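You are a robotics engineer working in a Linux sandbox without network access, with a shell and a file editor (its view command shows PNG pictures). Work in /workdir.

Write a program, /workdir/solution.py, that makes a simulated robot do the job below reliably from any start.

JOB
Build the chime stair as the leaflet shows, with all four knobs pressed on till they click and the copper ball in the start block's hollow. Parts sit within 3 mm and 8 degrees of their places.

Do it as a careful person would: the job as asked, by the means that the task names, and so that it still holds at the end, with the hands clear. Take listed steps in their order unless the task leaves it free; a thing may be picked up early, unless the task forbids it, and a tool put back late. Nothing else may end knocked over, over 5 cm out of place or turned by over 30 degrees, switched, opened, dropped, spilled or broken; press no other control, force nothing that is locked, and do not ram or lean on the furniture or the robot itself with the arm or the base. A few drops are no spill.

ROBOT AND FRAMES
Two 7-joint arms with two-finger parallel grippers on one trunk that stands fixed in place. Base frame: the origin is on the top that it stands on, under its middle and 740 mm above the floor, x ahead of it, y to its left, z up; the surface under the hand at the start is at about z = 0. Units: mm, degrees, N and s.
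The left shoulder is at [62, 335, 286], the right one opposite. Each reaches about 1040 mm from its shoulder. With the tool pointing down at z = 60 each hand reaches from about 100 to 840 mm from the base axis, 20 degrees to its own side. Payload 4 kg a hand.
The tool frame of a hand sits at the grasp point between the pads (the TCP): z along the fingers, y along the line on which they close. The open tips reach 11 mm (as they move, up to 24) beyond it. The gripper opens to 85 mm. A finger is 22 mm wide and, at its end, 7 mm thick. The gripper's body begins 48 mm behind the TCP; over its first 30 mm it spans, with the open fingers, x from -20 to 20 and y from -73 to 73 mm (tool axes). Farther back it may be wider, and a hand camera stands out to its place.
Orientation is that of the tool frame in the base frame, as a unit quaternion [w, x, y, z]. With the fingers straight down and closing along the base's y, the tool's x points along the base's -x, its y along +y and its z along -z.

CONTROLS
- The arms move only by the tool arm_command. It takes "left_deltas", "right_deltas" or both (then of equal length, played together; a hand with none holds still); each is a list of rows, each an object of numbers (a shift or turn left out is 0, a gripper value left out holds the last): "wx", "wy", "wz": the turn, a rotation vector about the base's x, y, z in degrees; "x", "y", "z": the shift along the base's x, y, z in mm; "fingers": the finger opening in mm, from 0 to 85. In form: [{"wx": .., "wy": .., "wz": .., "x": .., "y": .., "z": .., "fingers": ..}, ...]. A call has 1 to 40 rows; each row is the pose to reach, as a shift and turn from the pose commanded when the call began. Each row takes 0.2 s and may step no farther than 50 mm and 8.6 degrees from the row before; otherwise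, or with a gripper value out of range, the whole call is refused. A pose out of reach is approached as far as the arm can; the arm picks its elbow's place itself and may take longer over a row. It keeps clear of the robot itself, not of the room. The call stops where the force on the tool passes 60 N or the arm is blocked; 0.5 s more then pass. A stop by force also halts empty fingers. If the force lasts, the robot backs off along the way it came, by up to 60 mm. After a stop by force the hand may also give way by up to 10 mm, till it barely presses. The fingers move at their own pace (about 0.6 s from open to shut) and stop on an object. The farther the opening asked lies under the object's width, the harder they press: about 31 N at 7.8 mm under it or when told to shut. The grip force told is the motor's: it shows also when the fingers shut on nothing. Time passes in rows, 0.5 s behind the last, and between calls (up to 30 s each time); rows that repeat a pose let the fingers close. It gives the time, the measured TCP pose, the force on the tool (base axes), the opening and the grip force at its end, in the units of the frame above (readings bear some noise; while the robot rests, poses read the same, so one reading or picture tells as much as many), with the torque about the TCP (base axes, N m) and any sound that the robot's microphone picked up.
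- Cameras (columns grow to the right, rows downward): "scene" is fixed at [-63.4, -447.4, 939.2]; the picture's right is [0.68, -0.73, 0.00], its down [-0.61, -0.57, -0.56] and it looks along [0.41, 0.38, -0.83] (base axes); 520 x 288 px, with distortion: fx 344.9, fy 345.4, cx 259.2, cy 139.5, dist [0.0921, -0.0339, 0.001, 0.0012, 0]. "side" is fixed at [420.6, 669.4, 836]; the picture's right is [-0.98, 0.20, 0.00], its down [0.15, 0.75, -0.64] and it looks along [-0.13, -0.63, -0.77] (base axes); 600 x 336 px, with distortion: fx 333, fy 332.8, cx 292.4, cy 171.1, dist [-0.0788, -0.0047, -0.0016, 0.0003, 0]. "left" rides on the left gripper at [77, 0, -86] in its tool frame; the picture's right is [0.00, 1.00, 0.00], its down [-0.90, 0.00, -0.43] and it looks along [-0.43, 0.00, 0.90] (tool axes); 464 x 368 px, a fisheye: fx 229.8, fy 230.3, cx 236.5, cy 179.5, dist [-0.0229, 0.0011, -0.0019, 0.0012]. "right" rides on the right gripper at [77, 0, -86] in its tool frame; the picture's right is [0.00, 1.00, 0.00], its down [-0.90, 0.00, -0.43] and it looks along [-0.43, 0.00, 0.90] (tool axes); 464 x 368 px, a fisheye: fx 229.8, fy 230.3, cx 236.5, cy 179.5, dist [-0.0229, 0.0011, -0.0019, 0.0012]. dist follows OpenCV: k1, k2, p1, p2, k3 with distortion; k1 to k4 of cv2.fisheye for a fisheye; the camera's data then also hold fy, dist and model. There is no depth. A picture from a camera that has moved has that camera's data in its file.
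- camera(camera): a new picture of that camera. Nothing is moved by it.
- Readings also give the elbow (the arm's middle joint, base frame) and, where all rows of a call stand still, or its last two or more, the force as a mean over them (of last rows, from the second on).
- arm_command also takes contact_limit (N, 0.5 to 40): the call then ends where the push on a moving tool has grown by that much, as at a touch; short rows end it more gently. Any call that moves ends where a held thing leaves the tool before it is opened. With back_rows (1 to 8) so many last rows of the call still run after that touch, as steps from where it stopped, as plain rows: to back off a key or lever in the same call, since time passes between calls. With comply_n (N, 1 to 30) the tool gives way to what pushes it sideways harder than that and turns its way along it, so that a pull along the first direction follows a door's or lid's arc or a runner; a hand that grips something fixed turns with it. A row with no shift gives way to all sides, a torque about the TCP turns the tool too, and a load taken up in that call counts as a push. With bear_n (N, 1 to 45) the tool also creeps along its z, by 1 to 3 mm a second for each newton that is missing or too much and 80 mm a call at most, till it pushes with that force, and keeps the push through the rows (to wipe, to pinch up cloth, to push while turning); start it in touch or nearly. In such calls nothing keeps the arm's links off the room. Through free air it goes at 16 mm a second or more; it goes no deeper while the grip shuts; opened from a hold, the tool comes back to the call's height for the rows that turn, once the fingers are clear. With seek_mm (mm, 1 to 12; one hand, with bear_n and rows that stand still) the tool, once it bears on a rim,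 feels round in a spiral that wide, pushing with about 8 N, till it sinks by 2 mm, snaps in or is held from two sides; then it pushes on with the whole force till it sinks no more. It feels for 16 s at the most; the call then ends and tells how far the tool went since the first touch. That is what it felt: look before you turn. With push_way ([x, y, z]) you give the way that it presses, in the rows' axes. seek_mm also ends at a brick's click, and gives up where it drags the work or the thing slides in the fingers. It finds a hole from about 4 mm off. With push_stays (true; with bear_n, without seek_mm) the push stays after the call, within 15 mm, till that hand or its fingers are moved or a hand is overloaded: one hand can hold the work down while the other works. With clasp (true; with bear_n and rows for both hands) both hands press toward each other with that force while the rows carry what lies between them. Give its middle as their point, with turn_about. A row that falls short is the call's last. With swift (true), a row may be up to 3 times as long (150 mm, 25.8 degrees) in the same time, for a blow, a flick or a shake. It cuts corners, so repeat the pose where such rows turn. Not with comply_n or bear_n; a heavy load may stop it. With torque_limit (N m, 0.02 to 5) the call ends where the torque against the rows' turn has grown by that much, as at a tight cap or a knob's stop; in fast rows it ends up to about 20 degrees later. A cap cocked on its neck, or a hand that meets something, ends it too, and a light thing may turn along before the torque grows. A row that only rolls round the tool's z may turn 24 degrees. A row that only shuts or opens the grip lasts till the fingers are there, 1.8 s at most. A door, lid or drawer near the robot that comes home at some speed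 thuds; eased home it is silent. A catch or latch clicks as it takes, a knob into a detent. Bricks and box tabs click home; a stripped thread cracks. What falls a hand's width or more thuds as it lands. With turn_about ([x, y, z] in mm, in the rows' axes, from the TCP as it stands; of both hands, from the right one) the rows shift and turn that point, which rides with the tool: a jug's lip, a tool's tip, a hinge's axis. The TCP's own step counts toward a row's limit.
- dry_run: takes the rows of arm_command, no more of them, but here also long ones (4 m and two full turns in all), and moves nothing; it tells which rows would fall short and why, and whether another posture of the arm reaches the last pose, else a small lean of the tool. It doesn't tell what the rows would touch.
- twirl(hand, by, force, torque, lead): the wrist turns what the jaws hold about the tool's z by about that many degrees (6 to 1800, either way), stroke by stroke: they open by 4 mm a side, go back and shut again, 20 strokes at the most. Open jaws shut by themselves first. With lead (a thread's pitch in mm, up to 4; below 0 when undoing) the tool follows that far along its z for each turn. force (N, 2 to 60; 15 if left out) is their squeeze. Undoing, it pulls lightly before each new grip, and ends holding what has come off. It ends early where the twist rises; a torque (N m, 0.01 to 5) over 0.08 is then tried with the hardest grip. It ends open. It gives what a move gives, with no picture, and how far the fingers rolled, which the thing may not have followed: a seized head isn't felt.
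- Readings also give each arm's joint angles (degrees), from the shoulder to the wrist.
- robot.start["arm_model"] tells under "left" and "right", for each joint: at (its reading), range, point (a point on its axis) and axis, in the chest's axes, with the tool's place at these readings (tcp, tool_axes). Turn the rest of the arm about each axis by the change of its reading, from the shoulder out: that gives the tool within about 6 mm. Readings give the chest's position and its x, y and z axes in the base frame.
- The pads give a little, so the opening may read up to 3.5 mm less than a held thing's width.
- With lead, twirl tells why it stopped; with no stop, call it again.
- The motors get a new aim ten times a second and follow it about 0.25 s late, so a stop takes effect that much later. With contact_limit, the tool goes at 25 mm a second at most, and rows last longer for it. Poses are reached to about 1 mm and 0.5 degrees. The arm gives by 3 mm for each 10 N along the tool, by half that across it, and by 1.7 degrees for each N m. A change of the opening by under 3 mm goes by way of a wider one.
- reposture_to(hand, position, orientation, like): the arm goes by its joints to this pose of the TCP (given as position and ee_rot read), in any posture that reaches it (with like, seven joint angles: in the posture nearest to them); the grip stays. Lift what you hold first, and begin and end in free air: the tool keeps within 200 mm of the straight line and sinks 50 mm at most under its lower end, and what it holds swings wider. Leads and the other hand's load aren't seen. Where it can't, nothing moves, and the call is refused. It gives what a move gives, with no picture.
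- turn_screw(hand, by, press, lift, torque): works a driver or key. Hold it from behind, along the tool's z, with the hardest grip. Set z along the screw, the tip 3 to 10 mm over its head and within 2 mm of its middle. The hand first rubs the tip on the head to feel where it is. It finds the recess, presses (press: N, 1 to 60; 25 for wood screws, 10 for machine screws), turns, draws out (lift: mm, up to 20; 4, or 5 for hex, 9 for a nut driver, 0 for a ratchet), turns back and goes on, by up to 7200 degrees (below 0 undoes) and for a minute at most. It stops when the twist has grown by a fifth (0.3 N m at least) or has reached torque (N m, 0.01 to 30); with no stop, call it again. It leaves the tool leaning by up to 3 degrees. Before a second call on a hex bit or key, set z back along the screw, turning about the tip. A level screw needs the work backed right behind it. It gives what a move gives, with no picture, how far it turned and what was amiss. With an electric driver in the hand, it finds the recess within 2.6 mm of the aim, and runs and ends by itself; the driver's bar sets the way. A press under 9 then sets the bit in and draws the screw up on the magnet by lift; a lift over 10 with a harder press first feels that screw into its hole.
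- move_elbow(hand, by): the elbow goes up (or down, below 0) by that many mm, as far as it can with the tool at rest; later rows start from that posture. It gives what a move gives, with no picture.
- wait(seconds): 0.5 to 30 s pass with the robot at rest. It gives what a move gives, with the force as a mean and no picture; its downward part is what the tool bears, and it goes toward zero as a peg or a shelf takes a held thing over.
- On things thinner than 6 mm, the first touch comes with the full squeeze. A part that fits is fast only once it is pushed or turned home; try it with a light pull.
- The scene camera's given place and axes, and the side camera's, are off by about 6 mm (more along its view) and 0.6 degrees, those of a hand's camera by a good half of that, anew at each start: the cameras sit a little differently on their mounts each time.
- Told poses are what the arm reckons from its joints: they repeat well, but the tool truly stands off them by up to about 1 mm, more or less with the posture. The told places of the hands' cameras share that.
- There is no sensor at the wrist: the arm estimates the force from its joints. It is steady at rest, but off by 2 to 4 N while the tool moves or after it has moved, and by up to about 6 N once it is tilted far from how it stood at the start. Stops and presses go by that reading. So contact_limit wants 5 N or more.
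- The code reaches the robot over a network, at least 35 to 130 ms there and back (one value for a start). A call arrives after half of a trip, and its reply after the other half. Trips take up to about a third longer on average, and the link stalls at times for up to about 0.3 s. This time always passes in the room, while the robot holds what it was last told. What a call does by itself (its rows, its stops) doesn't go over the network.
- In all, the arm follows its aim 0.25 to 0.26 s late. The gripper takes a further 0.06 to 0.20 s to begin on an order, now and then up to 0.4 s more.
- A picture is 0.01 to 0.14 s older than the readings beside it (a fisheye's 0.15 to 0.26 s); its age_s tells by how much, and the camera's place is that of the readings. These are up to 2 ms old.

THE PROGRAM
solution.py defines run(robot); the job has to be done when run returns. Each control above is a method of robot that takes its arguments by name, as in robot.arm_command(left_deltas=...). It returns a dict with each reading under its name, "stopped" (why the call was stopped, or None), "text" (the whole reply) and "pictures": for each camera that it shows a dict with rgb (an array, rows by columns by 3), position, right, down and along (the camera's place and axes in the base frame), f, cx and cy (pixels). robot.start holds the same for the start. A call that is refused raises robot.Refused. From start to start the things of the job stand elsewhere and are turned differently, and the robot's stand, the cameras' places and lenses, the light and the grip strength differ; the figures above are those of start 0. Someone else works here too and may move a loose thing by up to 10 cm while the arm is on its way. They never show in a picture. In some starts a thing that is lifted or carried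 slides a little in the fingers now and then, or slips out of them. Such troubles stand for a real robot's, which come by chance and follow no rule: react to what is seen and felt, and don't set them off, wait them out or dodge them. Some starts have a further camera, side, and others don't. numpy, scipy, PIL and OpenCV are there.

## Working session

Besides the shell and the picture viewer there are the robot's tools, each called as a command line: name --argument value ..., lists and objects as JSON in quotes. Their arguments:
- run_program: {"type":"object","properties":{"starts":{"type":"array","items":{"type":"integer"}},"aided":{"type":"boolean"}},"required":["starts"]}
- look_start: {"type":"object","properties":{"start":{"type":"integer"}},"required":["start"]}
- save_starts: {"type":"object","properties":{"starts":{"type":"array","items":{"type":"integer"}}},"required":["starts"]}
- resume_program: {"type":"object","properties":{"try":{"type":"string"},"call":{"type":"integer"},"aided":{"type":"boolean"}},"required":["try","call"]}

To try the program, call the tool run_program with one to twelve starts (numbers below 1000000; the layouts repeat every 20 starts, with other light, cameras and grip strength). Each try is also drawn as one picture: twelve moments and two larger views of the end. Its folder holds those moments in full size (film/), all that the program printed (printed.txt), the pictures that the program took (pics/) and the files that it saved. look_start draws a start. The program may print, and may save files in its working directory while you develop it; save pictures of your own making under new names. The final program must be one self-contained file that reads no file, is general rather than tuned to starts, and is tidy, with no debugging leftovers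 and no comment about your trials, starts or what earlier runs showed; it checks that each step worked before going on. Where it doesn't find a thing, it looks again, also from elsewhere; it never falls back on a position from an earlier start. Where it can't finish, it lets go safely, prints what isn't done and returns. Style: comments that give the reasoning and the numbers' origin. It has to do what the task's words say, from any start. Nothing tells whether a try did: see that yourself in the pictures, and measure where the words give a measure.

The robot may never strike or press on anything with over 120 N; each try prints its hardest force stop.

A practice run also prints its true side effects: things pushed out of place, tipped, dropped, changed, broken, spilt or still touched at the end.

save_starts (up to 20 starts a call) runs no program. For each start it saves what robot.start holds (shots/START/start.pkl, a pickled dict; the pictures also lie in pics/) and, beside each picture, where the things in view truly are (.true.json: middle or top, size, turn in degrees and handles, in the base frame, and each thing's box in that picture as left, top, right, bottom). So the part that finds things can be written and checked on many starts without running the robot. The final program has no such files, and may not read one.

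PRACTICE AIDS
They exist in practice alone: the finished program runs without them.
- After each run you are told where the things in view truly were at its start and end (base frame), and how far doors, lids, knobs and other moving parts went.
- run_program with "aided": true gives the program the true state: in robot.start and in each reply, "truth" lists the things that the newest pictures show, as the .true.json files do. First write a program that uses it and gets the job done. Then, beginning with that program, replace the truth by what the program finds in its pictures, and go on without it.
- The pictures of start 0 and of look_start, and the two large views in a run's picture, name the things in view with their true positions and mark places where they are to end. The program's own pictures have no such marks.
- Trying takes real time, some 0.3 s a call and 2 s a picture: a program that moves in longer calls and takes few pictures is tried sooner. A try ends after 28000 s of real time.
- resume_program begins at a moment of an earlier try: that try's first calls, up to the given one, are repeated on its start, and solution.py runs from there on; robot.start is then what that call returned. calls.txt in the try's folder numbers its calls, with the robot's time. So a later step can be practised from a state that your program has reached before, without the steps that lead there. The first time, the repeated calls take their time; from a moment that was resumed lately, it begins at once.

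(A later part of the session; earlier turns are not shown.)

```bash
cd /workdir; cat src/e_parts.py src/f_scene.py
```

```text
# ---------------------------------------------------------------- parts

# A way to hold a part: the tool's pose in the part's frame, the part's width between the pads,
# and what it costs against the best way. A deep grip is the safest, as a part may slide in the
# fingers; where it leaves them no room at the seat, the part is let go `short` above that.
# `tag` is the same for grips that differ only by a turn that leaves the part looking the same.
Grip = collections.namedtuple('Grip', 'T width short cost tag')

LEANS = (0, -15, 15, -25, 25, -35, 35, -45, 45)     # about the line on which the fingers close


def bite(lean, depth, aside):
    """How far from the pads' ends they meet a point, if it is `aside` of their middle and their
    lowest corner is `depth` under it. They are 22 wide."""
    lean = math.radians(lean)
    return (depth - 11 * abs(math.sin(lean)) + aside * math.sin(lean)) / math.cos(lean)


def make_grip(tag, point, facing, lean, width, depth, aside=0.0, short=0.0, cost=0.0):
    back = bite(lean, depth, aside) - tip_reach(width)
    T = downward(*point, facing) @ pose(wy=lean) @ pose(aside, 0, back)
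    return Grip(T, width, short, cost + abs(lean) / 8, tag)


def patch(radius):
    """Points 1 mm apart on a disc."""
    points = np.mgrid[-9:10, -9:10, 0:1].reshape(3, -1).T
    return points[norm(points, axis=1) < radius]


class Part:
    """`lead` is how far a part slides home after it first meets its seat."""

    waits_at = None         # the height of its fixture; None for what lies about
    rise = 24               # the last look before the grip is taken from this much higher
    leans = LEANS[:3]       # with which it may be built in
    crown = None            # where closed fingers press it home, if it is let go short of that
    waist = 0.0             # the height of the middle about which a round part may be turned

    # For when it has fallen:
    ups = (Z,)              # those of its directions that can point up as it lies on the table
    looks = None            # how many of these, from the first on, look unlike each other
    sections = ()           # where the pads can meet it: point, line of closing, width, depths
    long = False            # it is longer than the fingers open
    steady = True           # it stays upright on the bare table
    asides = (0,)           # how far off their middle they may do so
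    flips = [np.eye(4)]     # the turns that leave most or all of its edges as they were
    face = mark = None      # a face with a mark: its pose and points on it; how dark these are

    def __init__(self, name, shape, lead, goal=None):
        self.name, self.shape, self.lead, self.goal = name, shape, lead, goal
        self.rests = [shape.lying(up) for up in self.ups]
        self.T = None                       # where it lies loose, if that is known
        self.seat = None                    # its pose on the base, once it is built in
        self.grip = self.held = None        # while it is held: its pose in the tool's frame
        self.last_seen = pose(350)
        self.strayed = False                # it has fallen, and may lie anyhow
        self.views = []                     # if so, the pictures of it as it lies
        self.takes = []                     # (arm, grip, its pose) of each time it was taken

    def target(self):
        """Its place, in the base's frame."""
        return self.goal

    def grips(self, facings, lean):
        """The grips for taking it upright and building it in."""
        raise NotImplementedError

    def spare_grips(self, T):
        """The grips for moving it or turning it over, as it lies at T."""
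        grips, body, up = [], Solids([(self.shape, np.eye(4))]), T[2, :3]
        for point, line, width, depths in self.sections:
            if abs(up @ line) > 0.6:
                continue
            top = unit(up - (up @ line) * line)
            frame = placed(point, Rotation.from_matrix(np.array([np.cross(line, top), line, top]).T))
            for facing, lean, depth, aside in itertools.product((0, 180), LEANS, depths, self.asides):
                if bite(lean, depth, aside) > 1:
                    cost = 4 * abs(up @ line) + abs(aside) / 8 + 6 / (1 + bite(lean, depth, aside))
                    grip = make_grip(len(grips), (0, 0, 0), facing, lean, width, depth, aside, 0, cost)
                    grip = grip._replace(T=frame @ grip.T)
                    if body.clearance(apply(grip.T, hand_shape(width + OPEN_BY).skin), 3) >= 3:
                        grips.append(grip)
        return grips

    def evidence(self, T, solids):
        """What speaks for a pose besides its edges: a little, that it was last seen like that;
        much, that its mark shows. From afar a mark keeps a quarter of its strength; a blank face
        gives under a tenth."""
        total = -turned(T, self.last_seen) / 4500
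        for view in self.views[-3:] if self.mark is not None else []:
            shades = [view.shade(self.face[1] + shift, T @ self.face[0], solids) for shift in patch(1.5)]
            if all(shade is not None for shade in shades):
                mark = self.mark - self.mark.mean()
                strength = (np.array(shades) @ mark).max() / (mark @ mark)
                total += (strength - 0.15) * (200 / norm(view.eye - T[:3, 3])) ** 2
        return total

    def grudge(self, arm, grip):
        """What a grip costs for being like those that went wrong where the part now lies."""
        return sum((arm is other) + 4 * (norm(grip.T[:3, 3] - bad.T[:3, 3]) < 3
                                         and abs(grip.T[:3, 1] @ bad.T[:3, 1]) > 0.9)
                   for other, bad, T in self.takes if apart(T, self.T) < 5 and turned(T, self.T) < 8)


class Stringer(Part):
    waits_at, rise = TRAY_FLOOR, 48
    ups, long = (Z, Y, -Y), True
    sections = [(((k - 2.5) * 27.1, 0, step_top(k) / 2 + 6), Z, step_top(k) + 12, (4.5,))
                for k in (5, 4, 2)]         # from its underside to the tip of a pin
    sections += [((x, 0, z), Y, 12, (16, 8)) for x, z in ((-13.5, 34), (-54, 46), (40, 18))]

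    def __init__(self, groove):
        super().__init__('stringer', stringer_shape(), BASE_TOP - SEAT, groove)

    def grips(self, facings, lean):
        """Over its centre of mass; the camera sees more of it from the low end."""
        return [make_grip((facing, lean), (-13.5, 0, 34), facing, lean, 12, 16, cost=facing / 180)
                for facing in (0, 180)]


class Bar(Part):
    waits_at, crown = RAILS, (0, 0, 5)
    ups, looks, long = (Z, X, -X, -Z), 2, True
    sections = [((0, y, 2.5), *across) for y in (-44, 44, 0)
                for across in ((X, 22, (8, 1.3)), (Z, 5, (9, 3)))]
    flips = turns_about((0, 0, 2.5), 180 * X, 180 * Y, 180 * Z)
    face = pose(z=5), patch(8.3)             # with its letter, which is learned when it is taken

    def __init__(self, colour, stringers):
        self.step, self.stringers = list(BAR_COLOURS).index(colour), stringers
        super().__init__(colour + ' bar', bar_shape(self.step, *BAR_COLOURS[colour]), 12 - WASHER)

    def target(self):
        pin = ((self.step - 2.5) * 27.1, 0, step_top(self.step) + WASHER)
        right, left = sorted((apply(s.seat, pin) for s in self.stringers), key=lambda p: p[1])
        return pose(*(left + right) / 2, wz=bearing(left - right) - 90)

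    def grips(self, facings, lean):
        """One finger comes down over the next lower bar, which is 3 mm under this one."""
        return [make_grip((facing, lean, under), (0, 0, 2.5), facing, lean, 22, 2.5 + under,
                          short=max(0, under - 1.2), cost=(7 - under) / 2)
                for facing in (90, -90) for under in (7, 1, -1.2)]


class EndPiece(Part):
    """The start block or the end box. Each has two posts for the fences."""

    def __init__(self, name, shape, x, length, height, post):
        on_posts = (-POST - 3, 0, -length / 2 - abs(post[0]))      # and on the far edge of its top
        self.ups = (Z, X, -X, Y, -Y, unit(on_posts * np.array([np.sign(-post[0]), 1, 1])))
        super().__init__(name, shape, BASE_TOP - SEAT, pose(x, 0, SEAT))
        self.length, self.height, self.post = length, height, post
        self.depth = min(height - 9, 24)
        self.rise = self.depth + 14
        self.flips = turns_about((0, 0, height / 2), 180 * X, 180 * Y, 180 * Z, 90 * Z, -90 * Z)
        self.sections = [((0, 0, max(14, height - 20)), *across, (18, 12))
                         for across in ((X, length), (Y, 50))]

    def collar(self, side):
        """The foot of one of its posts, in the base's frame."""
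        return apply(self.seat, (self.post[0], 16 * side, self.post[1]))

    def grips(self, facings, lean):
        """The camera sees it best from outside the stair. In place there is no room for a finger
        between it and the bars, so a grip along its length (tag None) serves only to move it."""
        point, depth = (0, 0, self.height - self.depth / 2), self.depth / 2
        outward = bearing(self.goal[:3, 3])
        across = [make_grip((turn, lean), point, outward + turn, lean, 50, depth, cost=turn / 180)
                  for turn in (0, 180)]
        return across + [make_grip(None, point, facing, lean, self.length, depth)
                         for facing in (90, 270)]


class Fence(Part):
    waits_at, rise, crown = 10.0, 30, (0, 0, 40)
    ups, long, steady = (RAIL_UP, Y, -Y), True, False
    sections = [((x, 0, 36 - 0.29 * x), line, 8, (5.5,))
                for x in (-70, 70, 0) for line in (RAIL_UP, Y)]
    flips = turns_about((0, 0, 35.75), 180 * Y)

    def __init__(self, side, block, box):
        super().__init__('fence', fence_shape(), POST)
        self.side, self.block, self.box = side, block, box

    def target(self):
        high, low = self.block.collar(self.side), self.box.collar(self.side)
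        return pose(*((high + low) / 2)[:2], low[2], wz=bearing(low - high))

    def grips(self, facings, lean):
        """Over the middle of a bar, so that the tips clear the next higher one, and off the
        rail's middle towards the camera, so that this sees an eye from above."""
        return [make_grip((facing, lean, depth), (x, 0, 36 - 0.29 * x), facing, lean, 8, depth,
                          short=max(0, depth - 5), cost=(14 - depth) / 2)
                for x, facing in ((13.5, 0), (-13.5, 180)) for depth in (14, 9.5, 4.5)
                if bite(lean, depth, 0) > 4]


class Round(Part):
    """A part that can be taken from any side. `shoulder` is how far above its waist the pads
    still find its full width."""

    def grips(self, facings, lean):
        """Off-centre and shallow grips are for when it lies against something, or the hand has
        to lean. Less than 2.5 mm on the pads would be within the errors of arm and camera."""
        grips = []
        for depth, aside in itertools.product(self.depths, (0, -4, 4, -5.5, 5.5, -7, 7)):
            margin = bite(lean, depth, aside) + self.shoulder
            cost = abs(aside) / 4 + 5 * (1 - margin / (self.depths[0] + self.shoulder))
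            tag = (depth, aside, lean if self.shoulder else 0)
            grips += [make_grip(tag, self.waist * Z, facing, lean, self.width, depth, aside,
                                self.short(depth), cost) for facing in facings if margin > 2.5]
        return grips

    def short(self, depth):
        return 0


class Ball(Round):
    width, waist, shoulder, depths = 12.7, 6.35, 0, (5.0, 3.2)
    leans = LEANS[:1]

    def __init__(self, block):
        super().__init__('ball', Sphere(self.waist, COPPER), HOLLOW)
        self.block = block

    def target(self):
        return self.block.seat @ pose(-12, 0, self.block.height - HOLLOW)

    def short(self, depth):
        """The tips stop 1 mm over the block."""
        return depth - self.waist + HOLLOW + 1


class Knob(Round):
    width, waist, shoulder, depths = 15, 9.0, 4, (7.5, 4.5, 1.0)
    ups, looks = (Z, *map(spoke, range(0, 360, 30)), -Z), 2
    sections = [((0, 0, 6.5), spoke(angle), 15, (6, 5)) for angle in range(0, 180, 30)]
    sections += [((0, 0, 6.5), Z, 13, (6,))]
    asides = (0, -4, 4, -7, 7)
    flips = turns_about((0, 0, 6.5), 180 * Y)
    face = pose(wx=180), patch(5.3)          # its hole is 6 wide, and a third as bright as the rest
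    mark = 1.1 * (norm(face[1], axis=1) < 3)

    def __init__(self, piece, side):
        super().__init__('knob', knob_shape(), POST - EYE_HEIGHT)
        self.piece, self.side = piece, side

    def target(self):
        return pose(*self.piece.collar(self.side) + EYE_HEIGHT * Z)


# ---------------------------------------------------------------- the table and what is on it

SEEN = 0.5              # a thing counts as seen if this share of its edge points is met

# How far off a guess may be: for a first find, for a thing on a known floor, and for the base.
# Height and tilt are left as free as the arm's own errors need.
ROUGH = (10, 10, 4, 0.5, 0.5, 4)
STANDING = (4, 4, 0.5, 0.15, 0.15, 4)
WORK = (2, 2, 0.8, 0.15, 0.15, 0.7)
ANYHOW = (10, 10, 10, 6, 6, 6)
IN_HAND = (3, 3, 3, 2, 2, 2)


class Scene:
    """What is known of the things on the table."""

    def __init__(self):
        stringers = [Stringer(groove) for groove in GROOVES]
        # From the low end upward, so that the fingers always have a free step beside them.
        bars = [Bar(colour, stringers) for colour in reversed(BAR_COLOURS)]
        block = EndPiece('start block', block_shape(), -106, 44, 78, (8, 84.7))
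        box = EndPiece('end box', box_shape(), 106, 42, 25, (-8, 27.7))
        self.ball = Ball(block)
        self.parts = [*stringers, *bars, block, box, self.ball,         # the leaflet's order
                      *(Fence(side, block, box) for side in (-1, 1)),
                      *(Knob(piece, side) for piece in (block, box) for side in (-1, 1))]
        self.base = self.corner = None
        self.fixtures = [(mounts_shape(), np.eye(4))]
        self.trays = []
        self.ruled_out = []                 # (kind of part, pose) of what only looked like one

    def stair(self, without=None):
        """The base with the parts that are built in, as one shape."""
        shape = base_shape()
        for part in self.parts:
            if part.seat is not None and part is not without:
                shape.add(part.shape, part.seat)
        return shape

    def around(self, without=None):
        """Everything known but the stair, as (shape, pose) pairs."""
        loose = [(p.shape, p.T) for p in self.parts if p.T is not None and p is not without]
        return self.fixtures + self.trays + loose

    def everything(self, without=None):
        stair = [] if self.base is None else [(self.stair(without), self.base)]
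        return self.around(without) + stair

    def floor(self, T):
        """The height of the surface under a pose."""
        floors = [(tray.solids[0][1], at, TRAY_FLOOR) for tray, at in self.trays]
        for half, at, z in floors:
            if (np.abs(apply(inv(at), T[:3, 3])[:2]) < half[:2]).all():
                return z
        return 0.0

    def facings(self):
        """Directions to try for the hand: all round, and exactly along the base and the trays."""
        along = [heading(T) for T in [self.base] + [at for _, at in self.trays]]
        return [*range(0, 360, 20), *(yaw + turn for yaw in along for turn in range(0, 360, 90))]

    def free_places(self, part, rest):
        """The poses in which a part can lie like `rest` on the table or in a tray, 28 mm clear
        of all else. The places are 50 mm apart or more, and the handiest comes first."""
        relief, skin = Relief(self.everything(part), 28), apply(rest, part.shape.skin)
        size, (x_end, y_end) = norm(skin[:, :2], axis=1).max() + 70, self.corner[:2, 3]
        spots = [pose(x, y) for x in np.arange(150 + size, x_end - size, 20)
                 for y in np.arange(y_end + size, self.base[1, 3] + 450, 20)]
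        spots.sort(key=lambda T: apart(T, part.last_seen) + 2 * apart(T, self.base))
        skins = {yaw: apply(pose(wz=yaw), skin[::1 + len(skin) // 200]) for yaw in range(0, 360, 30)}
        places = []
        for spot in spots:
            if all(apart(spot, T) > 50 for T in places[::-1]):
                z = self.floor(spot)
                places += [raised(spot, z) @ pose(wz=yaw) @ rest for yaw, points in skins.items()
                           if relief.under(points + spot[:3, 3]).max() < z + 0.5]
        return places

    def refit(self, shape, T, views, others, spread=STANDING, turns=True):
        """Fit a shape from T, and from the quarter turns that a sweep might mistake for it."""
        best = (-1, None)
        for turn in range(0, max(shape.period, 1), 90) if turns else [0]:
            start = T @ pose(wz=turn)
            guess = Guess(start, spread, inv(start) @ pose(*apply(start, shape.middle)))
            share, = fit(views, [(shape, guess)], others, reaches=(6, 4, 2.5, 1.5))
            if shape.hue is not None:       # red, orange and yellow lie only 25 degrees apart
                misses = [view.hue_miss(shape, guess.T) for view in views]
                share *= math.exp(-(np.nanmin([*misses, 180]) / (22 if shape.hue < 90 else 60)) ** 4)
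            if share > best[0]:
                best = (share, guess.T)
        return best

    def find(self, shape, views, z, others, spread=STANDING, centre=None, radius=300, **options):
        """Where the views show a shape, best first, as (share, pose). z None: on the floor."""
        found, tried = [], []
        for view in views:
            middle = view.tool[:2, 3] if centre is None else centre
            for T in view.sweep(shape, middle, radius, 2 if z is None else z, **options):
                if all(apart(T, other) > 3 for other in tried):
                    tried.append(T)
                    start = levelled(T, self.floor(T) if z is None else z)
                    found.append(self.refit(shape, start, views, others, spread, 'yaws' not in options))
        found.sort(key=lambda entry: -entry[0])
        distinct = []
        for share, T in found:
            if share > SEEN and all(apart(T, other) > 12 for _, other in distinct):
                distinct.append((share, T))
        note('find', [(round(s, 2), numbers(T)[:3].round(1).tolist(), round(heading(T), 1)) for s, T in distinct[:6]], 'next', [round(s, 2) for s, _ in found if s <= SEEN][:1])  #DBG
        return distinct

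    def spot(self, part, views, **where):
        """Look in these views for a part, and for those of its twins that aren't known yet."""
        twins = [p for p in self.parts if p.name == part.name and p.T is None and p.seat is None]
        twins.sort(key=lambda p: p is not part)
        note('spot', part.name)  #DBG
        for z in dict.fromkeys([part.waits_at, None]):
            found = self.find(part.shape, views, z, self.everything(), keep=3 + len(twins), **where)
            for _, T in found:
                middle = apply(T, part.shape.skin.mean(0))[None]
                if (twins and Solids(self.everything()).clearance(middle, 2) > 1
                        and not self.is_ruled_out(part, T)):
                    twin = twins.pop(0)
                    flipped = part.shape.period == 180 and T[:2, 0] @ twin.last_seen[:2, 0] < 0
                    twin.T = T @ pose(wz=180 * flipped)
            if part.T is not None:
                return True
        return False

    def glimpses(self, part, view, centre, radius):
        """Where one view seems to show a part that may lie anyhow, and on anything. Gives the
        likeliest first, as (share, pose, the pose if it lay flat on the floor there)."""
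        others, found = self.everything(part), []
        rests = [(rest, z) for rest in part.rests[:part.looks] for z in (4, 45, 85)]
        for rest, z in rests + [(np.eye(4), part.waits_at)] * bool(part.waits_at):
            shape = Shape(period=360 if tilt(rest) else part.shape.period)
            shape.add(part.shape, rest)
            for T in view.sweep(shape, centre, radius, z, keep=3):
                flat = levelled(T, z if z == part.waits_at else self.floor(T)) @ rest
                if not self.is_ruled_out(part, flat):
                    found.append((*self.refit(part.shape, T @ rest, [view], others, ANYHOW, False), flat))
        seat = self.base @ part.target() if part.takes else None        # it may have fallen home
        if seat is not None and norm(seat[:2, 3] - centre[:2]) < radius:
            found.append((*self.refit(part.shape, seat, [view], others, STANDING, False), seat))
        return sorted(found, key=lambda entry: -entry[0])

    def locate(self, part, hint):
        """Measure a fallen part near `hint` in the last three pictures of it; None if they don't
        show it. It has to rest on something, and lies flat unless there is a prop under it. If
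        there is, one picture leaves its distance in doubt, so that is tried in steps."""
        shape, views, others = part.shape, part.views[-3:], self.everything(part)
        solids, relief = Solids(others), Relief(others, 4)

        def trial(start, spread, bonus=0.0):
            share, T = self.refit(shape, start, views, others, spread, False)
            skin = apply(T, shape.skin)
            if spread is ANYHOW and relief.under(skin).max() < self.floor(T) + 1:
                bonus -= 0.12
            gap = solids.clearance(skin, 10)
            if part.takes and apart(T, self.base @ part.target()) < 2:  # the solids have no hollows
                gap = max(gap, 0)
            return share + bonus - max(0, abs(gap) - 2.5) / 20, T, spread

        glimpses = self.glimpses(part, views[-1], apply(hint, shape.middle), 45)
        trials = [trial(hint, STANDING, 0.03)]
        trials += [trial(flat, STANDING, 0.05) for _, _, flat in glimpses[:12]]
        for T in [hint] + [T for _, T, _ in glimpses[:4]] if len(views) > 1 else []:
            sight = unit(apply(T, shape.middle) - views[-1].eye)
            trials += [trial(pose(*far * sight) @ T, ANYHOW) for far in range(-36, 37, 18)]
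        share, T, spread = max(trials, key=by_first)
        note('locate', part.name, round(share, 2), apply(T, shape.middle), round(tilt(T)), spread)  #DBG
        if share < SEEN:
            return None
        trials = [trial(T @ flip, spread) for flip in part.flips]
        note('flips', [(round(s, 2), round(part.evidence(T, solids), 2), round(tilt(T))) for s, T, _ in trials])  #DBG
        T = max(trials, key=lambda entry: entry[0] + part.evidence(entry[1], solids))[1]
        if not shape.period and T[:3, 2] @ hint[:3, 2] > 0.85:      # its spin doesn't show
            T = T @ pose(wz=heading(inv(T) @ hint))
        return T

    def is_ruled_out(self, part, T):
        return any(name == part.name and apart(T, at) < 10 for name, at in self.ruled_out)
```

```bash
cd /workdir; cat src/g_move.py src/h_plan.py
```

```text
# ---------------------------------------------------------------- moving about

CRUISE = 140.0          # an empty hand stays this high: the finished stair stands 127 tall
HEADROOM = 20.0         # under what is carried; it may slide down in the fingers by half of that


class Mover:
    """Moves the arms over the table. One waits aside while the other works."""

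    def __init__(self, robot):
        self.scene = Scene()
        self.left, self.right = self.arms = Arm(robot, 'left'), Arm(robot, 'right')

    def other(self, arm):
        return self.right if arm is self.left else self.left

    def parking(self, arm):
        """Out of the other arm's way, and with a view of its own tray."""
        if arm is self.left:
            return downward(370, max(self.scene.base[1, 3] + 380, 400), 260, -90)
        return downward(330, min(self.scene.base[1, 3] - 360, -330), 260, 90)

    def obstacles(self, arm, without=None, now=False):
        """What an arm has to keep clear of: right now, or once the other one is parked."""
        other = self.other(arm)
        if other.parked or not now:
            body = other.body(self.parking(other), idle_hand_shape())
        else:
            body = other.body(other.T, hand_shape(round(other.gap)))
            if other.load:
                body.append((other.load.shape, other.T @ other.load.held))
        return Solids(self.scene.everything(without) + body)

    def park(self, arm):
        if not arm.parked and not arm.load:
            self.cross(arm, self.parking(arm), 85)
            arm.parked = True

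    def travel(self, arm, goal, gap=None):
        self.park(self.other(arm))
        arm.parked = False
        self.cross(arm, goal, gap)

    def cross(self, arm, goal, gap):
        """Up and across, to `goal` or as far over it as the things there ask. An empty hand
        takes the opening `gap` once it is up."""
        skin = hand_shape(round(max(arm.gap, gap or 0))).skin
        if arm.load:
            skin = np.vstack([skin, apply(arm.load.held, arm.load.shape.skin)])
        start, *stops, end = self.route(arm, goal, skin)
        if start[2, 3] > arm.T[2, 3] + 2 and arm.move(start):
            raise Trouble('the hand caught on something')
        if gap is not None and abs(gap - arm.gap) > 2:
            arm.command(np.zeros((1, 6)), fingers=gap)
        for stop in stops:
            arm.swing(stop)
        if end[2, 3] < arm.T[2, 3] - 10 and arm.move(end):
            raise Trouble('the hand caught on something')

    def route(self, arm, goal, skin):
        """Poses from over the hand to over `goal`; it swings through all but the first and the
        last. The joints turn evenly, so the hand goes in an arc round the shoulder, or in two by
        way of a point beside it. A load may slip: it goes in short stretches, each no higher
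        than it must be, and round the stair rather than over it."""
        relief, solids = Relief(self.scene.everything(), 16), self.obstacles(arm, now=True)
        least, stride = (HEADROOM, 70) if arm.load else (CRUISE, 400)

        def rise(T):
            points = apply(T, skin)
            return (np.maximum(relief.under(points) + HEADROOM, least) - points[:, 2]).max()

        def track(joints, count):
            return [arm.links(q)[2] for a, b in zip(joints, joints[1:])
                    for q in np.linspace(a, b, count, endpoint=False)] + [arm.links(joints[-1])[2]]

        start, end = (raised(T, max(0, rise(T))) for T in (arm.T, goal))
        first, last = arm.posture(start), arm.posture(end)
        if last is None:
            raise Trouble('a place is out of reach')
        if first is None:
            start, end = (raised(T, max(0, CRUISE - apply(T, skin)[:, 2].min())) for T in (start, end))
            return [start, end, end]
        middle, ways = arm.links((first + last) / 2)[2], []
        outward = pose(wz=bearing(middle[:3, 3] - arm.shoulder))
        for shift in itertools.product(range(-240, 241, 80), (-160, 0, 160), [0]):
            via = arm.posture(pose(*apply(outward, shift)) @ middle)
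            if via is None or abs(via[6] - (first[6] + last[6]) / 2) > 90:
                continue
            poses = [start, *track([first, via, last], 12)[1:-1], end]
            places = np.array([T[:3, 3] for T in poses])
            needs = places[:, 2] + [0, *map(rise, poses[1:-1]), 0]
            needs[[0, -1]] = [T[2, 3] + rise(T) for T in (start, end)]
            count = norm(np.diff(places[:, :2], axis=0), axis=1).sum() / stride
            count = 2 * math.ceil(count / 2) if any(shift) else math.ceil(count + 0.01)
            marks = np.linspace(0, 24, min(count, 12) + 1).round().astype(int)
            heights = [needs[a:b + 1].max() for a, b in zip([0, *marks], [*marks[1:], 24])]
            heights = np.maximum(heights, [start[2, 3], *[0] * (len(marks) - 2), end[2, 3]])
            stops = [raised(poses[k], z - places[k, 2]) for k, z in zip(marks, heights)]
            # Each mm of the way costs more the farther the load would fall, and on what.
            places[:, 2] = np.interp(range(25), marks, heights)
            places = np.vstack([start[:3, 3], places, end[:3, 3]])
            risk = places[1:, 2] + 100 * (relief.under(places[1:]) > 20) * bool(arm.load)
            ways.append((norm(np.diff(places, axis=0), axis=1) @ risk + 2000 * len(stops), stops))

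        best = (math.inf, None)
        for cost, stops in sorted(ways, key=by_first):
            joints = [arm.posture(T) for T in stops]
            if cost < best[0] and all(q is not None for q in joints):
                room = min(solids.clearance(apply(T, skin), 12)
                           for T in track(joints, 2 + 16 // len(stops))[1:-1])
                best = min(best, (cost + 1e5 * (12 - room), stops), key=by_first)
        if best[1] is None:
            raise Trouble('no way there was found')
        note('route', round(best[0]), [T[:3, 3].round().astype(int).tolist() for T in best[1]])  #DBG
        return best[1] + [end]

    def view_from(self, x, y, suits=None, height=210):
        """A picture from over a place, by whichever hand gets there, as a list of one view or
        none. `suits` tells which positions of the camera will do."""
        for arm in self.arms if y > self.scene.base[1, 3] + 100 else self.arms[::-1]:
            solids = self.obstacles(arm)
            out = unit(np.array([x, y, 0]) - arm.shoulder * [1, 1, 0])
            inward = out * np.sign(400 - apart(pose(x, y), pose(*arm.shoulder)))
            for back, turn, aside in itertools.product(
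                    (0, 60, 120), (-90, 90, -140, 140, 0), (0, -130, 130)):
                T = downward(x, y, height, bearing(out) - turn * arm.sign)
                T = pose(*back * inward) @ T @ pose(y=aside)
                if (not suits or suits((T @ CAMERA)[:3, 3])) and arm.room(T, 85, solids, 25) >= 25:
                    self.travel(arm, T, 85)
                    return [arm.look()]
        return []


# ---------------------------------------------------------------- getting to know the table

class Finder(Mover):
    def survey(self):
        """Find the base and the room, calibrate both cameras on the base, find the parts."""
        scene = self.scene
        for arm in self.arms:
            arm.swing(downward(370, 230 * arm.sign, 260, -90 * arm.sign))
        views = {arm: [arm.look()] for arm in self.arms}
        first = views[self.left] + views[self.right]

        def landmark(name, shape, **where):
            found = scene.find(shape, first, 0, scene.fixtures, ROUGH, **where)
            if not found:
                self.left.swing(downward(330, 30, 280, 180))
                found = scene.find(shape, [self.left.look()], 0, scene.fixtures, ROUGH, **where)
            if not found:
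                raise Trouble(f'the {name} was not found')
            return levelled(found[0][1], 0)

        scene.base = landmark('base', base_shape(), centre=(300, 0))
        leaflet = leaflet_shape()
        scene.fixtures.append((leaflet, landmark('leaflet', leaflet, centre=(520, 50), yaws=(0,))))
        self.right.swing(self.parking(self.right))
        views[self.right].append(self.right.look())
        scene.corner = views[self.right][-1].table_corner()
        if scene.corner is None:
            self.right.swing(raised(self.parking(self.right), 100) @ pose(wz=30))
            scene.corner = self.right.look().table_corner()
            self.right.swing(self.parking(self.right))
        if scene.corner is None:
            raise Trouble("the table's corner was not found")
        scene.fixtures.append((walls_shape(), scene.corner))
        note('corner', scene.corner[:2, 3])  #DBG

        for arm in self.arms:
            views[arm] += self.calibrate(arm)
            self.park(arm)
        views[self.left].append(self.left.look())
        self.take_stock(views[self.left], views[self.right])
        for part in scene.parts:            # all but the round ones may be in the hand's way
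            if not isinstance(part, Round) and part.T is None:
                self.search(part)

    def calibrate(self, arm):
        """The camera sits up to 6 mm and 0.6 degrees off its told place. Seen from three
        sides, the base shows by how much. If they disagree, the base has been moved."""
        scene, shape = self.scene, base_shape()
        for _ in range(3):
            x, y = scene.base[:2, 3]
            out, views = bearing(scene.base[:3, 3] - arm.shoulder), []
            for turn in (-115, 0, 115):
                self.travel(arm, downward(x, y, 165, out + turn * arm.sign), 85)
                views.append(arm.look())
            base = Guess(scene.base, (10, 10, 0.01, 0.01, 0.01, 3))
            share, = fit(views, [(shape, base)], reaches=(12, 10, 8, 5, 3, 2, 1.5, 1.5),
                         calibrate=True)
            note('calibrated', share, numbers(arm.mount.T), numbers(base.T))  #DBG
            if share > 0.75:
                scene.base = base.T
                return views
            arm.mount.frame = arm.mount.prior
            for _, T in scene.find(shape, [arm.look()], 0, scene.fixtures, ROUGH)[:1]:
                scene.base = levelled(T, 0)
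        raise Trouble('the cameras could not be calibrated on the base')

    def take_stock(self, left_views, right_views):
        scene = self.scene
        views = left_views + right_views
        for part in scene.parts:
            if isinstance(part, (Stringer, Bar)) and part.T is None:
                if not scene.spot(part, [left_views[0], left_views[-1]]):
                    scene.spot(part, left_views[1:-1])
            if isinstance(part, Stringer) and part.T is not None:
                for bar in scene.parts:     # they lie the same way round, letters and all
                    if isinstance(bar, Bar):
                        bar.last_seen = part.T
        # The pale tray hardly shows against the table, but the stringers stand in clips on it.
        stringers = [p.T for p in scene.parts if isinstance(p, Stringer) and p.T is not None]
        if len(stringers) == 2:
            middle = pose(*(stringers[0][:2, 3] + stringers[1][:2, 3]) / 2, wz=heading(stringers[0]))
            scene.trays.append((pale_tray_shape(), middle @ pose(0, -88.5)))
        tray = tray_shape(148.5, 143, DARK)
        for _, T in scene.find(tray, right_views[:3], 0, scene.everything())[:1]:
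            scene.trays.append((tray, levelled(T, 0)))
        for kind, pictures in ((Fence, right_views[:2]), (EndPiece, views), (Round, views)):
            for part in scene.parts:
                if isinstance(part, kind) and part.T is None:
                    scene.spot(part, pictures)
                if isinstance(part, Fence) and kind is Fence and part.T is not None:
                    scene.fixtures.append((fence_stand_shape(), part.T))

    def search(self, part):
        """Go over the whole table, from where a part was last known outward. If one of its kind
        has fallen, or it isn't found standing, look for it in every attitude."""
        scene = self.scene
        part.strayed = any(twin.strayed for twin in scene.parts if twin.name == part.name)
        ys = np.arange(scene.corner[1, 3] + 150, scene.base[1, 3] + 560, 190)
        places = itertools.product((130, 330, 520), ys)
        places = sorted(places, key=lambda place: apart(pose(*place), part.last_seen))
        for _ in range(2):
            for x, y in [part.last_seen[:2, 3], *places]:
                for view in self.view_from(x, y):
                    if self.track_down(part, view) if part.strayed else scene.spot(part, [view], radius=240):
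                        return
            part.strayed = True
            scene.ruled_out.clear()
        raise Trouble(f'the {part.name} was not found')

    def track_down(self, part, view):
        """Follow up the two best glimpses of a fallen part with a picture from another side.
        If none shows the face with its mark, or the opposite one, take a third that does."""
        scene, tried = self.scene, []
        glimpses = scene.glimpses(part, view, view.tool[:2, 3], 240)
        glimpses.sort(key=lambda glimpse: min(apart(glimpse[1], part.last_seen), 300) / 2000 - glimpse[0])
        note('glimpses', [(round(s, 2), apply(T, part.shape.middle).round()) for s, T, _ in glimpses[:5]])  #DBG
        for share, hint, flat in glimpses:
            middle = apply(hint, part.shape.middle)
            if share < SEEN - 0.1 or len(tried) > 1 or any(norm((middle - at)[:2]) < 30 for at in tried):
                continue
            tried.append(middle)
            part.views = [view] + self.view_from(*middle[:2], lambda eye: norm(eye - view.eye) > 120)
            part.T = scene.locate(part, hint)
            if part.T is not None and part.face:
                face = part.T @ part.face[0]

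                def shows_face(eye):
                    return abs(unit(eye - face[:3, 3]) @ face[:3, 2]) > 0.42

                if not any(shows_face(other.eye) for other in part.views):
                    part.views += self.view_from(*face[:2, 3], shows_face, 170)
                    part.T = scene.locate(part, part.T)
            if part.T is not None:
                shown(part.views[-1], [(part.shape, part.T)], scene.everything(part))  #DBG
                return True
            scene.ruled_out.append((part.name, flat))
        return False


# ---------------------------------------------------------------- choosing grips

# `arm` takes the part with the grip `take`. Then it is set down at `place`, or built in with the
# grip `put`; if there is a `meeting`, that is done by the other hand, which takes it over there.
Plan = collections.namedtuple('Plan', 'cost arm take put place meeting', defaults=[None] * 5)

NO_PLAN = Plan(math.inf)
DETOUR = 5              # the cost of setting a part down on the way and taking it anew
UPRIGHT = 25            # up to this tilt, a part is taken as if it stood
REACH_IN = 95           # a hand comes this far along its axis to take a part from the other


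class Planner:
    """Finds the next move for one part. A way is a pair of a cost and a grip."""

    def __init__(self, mover, part):
        self.arms, self.scene, self.part = mover.arms, mover.scene, part
        self.solids = {arm: mover.obstacles(arm, part) for arm in self.arms}
        self.places = {}
        puts = self.ways(self.scene.base @ part.target(), part.leans, seated=True)
        self.puts = {key: way for key, way in puts.items() if key[1] is not None}

    def rate(self, arm, grips, T, seated=False):
        """The best way for each tag, of these grips on the part at T."""
        best = {}
        for grip in sorted(grips, key=lambda grip: grip.cost):
            tool = raised(T @ grip.T, grip.short * seated)
            joints, least = arm.posture(tool), best.get(grip.tag, [math.inf])[0]
            if joints is None:
                continue
            # A wrist near the end of its turn and a stretched arm leave little play.
            cost = (grip.cost + abs(joints[6]) / 200 + max(0, abs(joints[6]) - 145) / 8
                    + max(0, 55 - joints[3]) / 15)
            if T is self.part.T:
                cost += self.part.grudge(arm, grip)
            if cost < least:
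                # Arm and camera err by about 1 mm, so less room than 1.6 is a last resort.
                room = arm.room_to_grip(tool, grip, self.solids[arm])
                cost += 4 * (3 - room) + 20 * max(0, 1.6 - room)
                if room > 0.7 and cost < least:
                    best[grip.tag] = (cost, grip)
        return best

    def ways(self, T, leans, seated=False):
        """The ways to grip the part as it stands at T, by (arm, tag)."""
        facings, ways = np.array(self.scene.facings()) - heading(T), {}
        for arm in self.arms if tilt(T) < UPRIGHT else []:
            for lean in leans:
                rated = self.rate(arm, self.part.grips(facings, lean), T, seated)
                for tag, way in rated.items():
                    ways[arm, tag] = min(way, ways.get((arm, tag), way), key=by_first)
                if isinstance(self.part, Round) and not seated:     # it has hundreds of grips
                    if any(cost < abs(lean) / 8 + 1 for cost, _ in rated.values()):
                        break
        return ways

    def spare_ways(self, T):
        """The same for a part that has fallen, and lies at T."""
        grips = self.part.spare_grips(T) if self.part.strayed else []
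        return {(arm, tag): way for arm in self.arms for tag, way in self.rate(arm, grips, T).items()}

    @staticmethod
    def drop(grip, rest):
        """How far the part is from lying like `rest` when the hand is 1.5 over the floor."""
        tool = rest @ grip.T
        lowest = apply(tool, hand_shape(round(grip.width)).skin)[:, 2].min()
        return max(0, 1.5 - lowest) if abs(tool[2, 1]) < 0.3 else math.inf

    def landings(self, arm, grip, k):
        """The free places at which this grip can easily lay the part down in its k-th rest."""
        part, scene = self.part, self.scene
        drop = self.drop(grip, part.rests[k])
        if k not in self.places:
            self.places[k] = scene.free_places(part, part.rests[k])
        places = [(T, drop) for T in self.places[k] if drop < 9]
        if isinstance(part, Bar) and k == 0:        # on the rails, a deep grip is possible
            places[:0] = [(T @ pose(wz=yaw), 0) for bar in scene.parts for yaw in (0, 180)
                          if isinstance(bar, Bar) and bar.T is None for _, _, T in bar.takes[:1]
                          if self.solids[arm].clearance(apply(T, bar.shape.skin) + 9 * Z, 6) > 5]
        for T, drop in places:
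            if any(cost < grip.cost + 0.7 for cost, _ in self.rate(arm, [grip], raised(T, drop)).values()):
                yield T

    def turn_over(self, T):
        """The best plan to take the part with the hand leaning one way, and to lay it down more
        upright with the hand leaning the other way."""
        part, best = self.part, NO_PLAN
        rests = {k: rest for k, rest in enumerate(part.rests) if tilt(rest) < tilt(T) - 25}
        turns = [(grip.cost + drop / 2 + tilt(rest) / 9 + (180 - tilt(rest @ grip.T)) / 7, grip, k)
                 for grip in part.spare_grips(T) for k, rest in rests.items()
                 if (drop := self.drop(grip, rest)) < 9]
        for (least, grip, k), arm in itertools.product(sorted(turns, key=by_first), self.arms):
            if best.cost < least + 1:
                break
            for cost, _ in self.rate(arm, [grip], T).values():
                for place in itertools.islice(self.landings(arm, grip, k), 1):
                    best = min(best, Plan(cost + least - grip.cost, arm, grip, grip, place), key=by_first)
        return best

    def meeting(self, giver, take, taker, put):
        """A pose of the part, as low as may be, in which both hands can hold it. Each comes from
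        its own side."""
        shape, solids = self.part.shape, Solids(self.scene.everything(self.part))
        across = pose(wx=90 * giver.sign) @ stood(take.T[:3, 2] - put.T[:3, 2]) @ pose(*-shape.middle)
        rolls = sorted((pose(wy=roll) @ across for roll in range(0, 360, 30)),
                       key=lambda T: (T @ take.T)[2, 2] + (T @ put.T)[2, 2])
        for z, roll, x, y, yaw in itertools.product(
                (90, 150, 210, 270), rolls, (460, 380, 300), (0, -90, 90, -180, 180), (0, -30, 30)):
            T = pose(x, y, z, wz=yaw) @ roll
            tools = [(arm, T @ grip.T @ pose(z=-back), grip.width + OPEN_BY)
                     for back in (0, REACH_IN) for arm, grip in ((giver, take), (taker, put))]
            if (all(arm.posture(tool) is not None for arm, tool, _ in tools)
                    and solids.clearance(apply(T, shape.skin), 35) >= 35
                    and all(arm.room(tool, gap, solids, 35) >= 35 for arm, tool, gap in tools)):
                return T
        return None

    def handover(self, T):
        """A long part can't be rolled upright on the table, as a finger would come under it.
        The best plan to pass it from hand to hand instead."""
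        def keep_apart(take, put):
            hand = Solids([(hand_shape(take.width + OPEN_BY), take.T)])
            skin = hand_shape(put.width + OPEN_BY).skin
            return all(hand.clearance(apply(put.T, skin - back * Z), 12) >= 12 for back in (0, 30, 60))

        pairs = [(cost + more, giver, take, taker, put)
                 for (giver, _), (cost, take) in self.spare_ways(T).items()
                 for (taker, _), (more, put) in self.puts.items() if taker is not giver]
        pairs = (pair for pair in sorted(pairs, key=by_first) if keep_apart(pair[2], pair[4]))
        for cost, giver, take, taker, put in itertools.islice(pairs, 10):
            meeting = self.meeting(giver, take, taker, put)
            if meeting is not None:
                return Plan(cost + DETOUR, giver, take, put, None, meeting)
        return NO_PLAN

    def headway(self, T, takes):
        """The best plan that gets the part from T into its place, or at least more upright.
        Changing arms costs a little."""
        plans = [Plan(cost + self.puts[key][0] + key[0].parked / 2, key[0], grip, self.puts[key][1])
                 for key, (cost, grip) in takes.items() if key in self.puts]
        if plans or not self.part.strayed or tilt(T) < UPRIGHT and self.part.steady:
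            return min(plans, key=by_first, default=NO_PLAN)
        return self.handover(T) if self.part.long else self.turn_over(T)

    def plan(self):
        """Some parts lie close under a shoulder, or out of the reach of the arm that reaches their
        place, or so that the wrist would run out of turn. They go by way of a free place."""
        part = self.part
        if not self.puts:
            raise Trouble('the hand has no room at its place')
        takes = self.ways(part.T, LEANS)
        best = self.headway(part.T, takes)
        # A detour has to gain something; for a part that isn't standing, any plan is welcome.
        slack = 1.5 if tilt(part.T) < UPRIGHT and part.steady else 1000
        onward = DETOUR + min(cost for cost, _ in self.puts.values()) + slack
        k = np.argmax(np.array(part.ups) @ part.T[2, :3])
        takes = [(cost, arm, grip) for ways in (takes, {} if best.arm else self.spare_ways(part.T))
                 for (arm, _), (cost, grip) in ways.items()]
        for cost, arm, grip in sorted(takes, key=by_first)[:16]:
            for T in itertools.islice(self.landings(arm, grip, k), 12) if best.cost > cost + onward else []:
                total = cost + DETOUR + self.headway(T, self.ways(T, [0])).cost
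                best = min(best, Plan(total, arm, grip, grip, T), key=by_first)
                if best.cost < cost + onward:
                    break
        if best.arm is None:
            raise Trouble('no way to take it was found')
        return best
```

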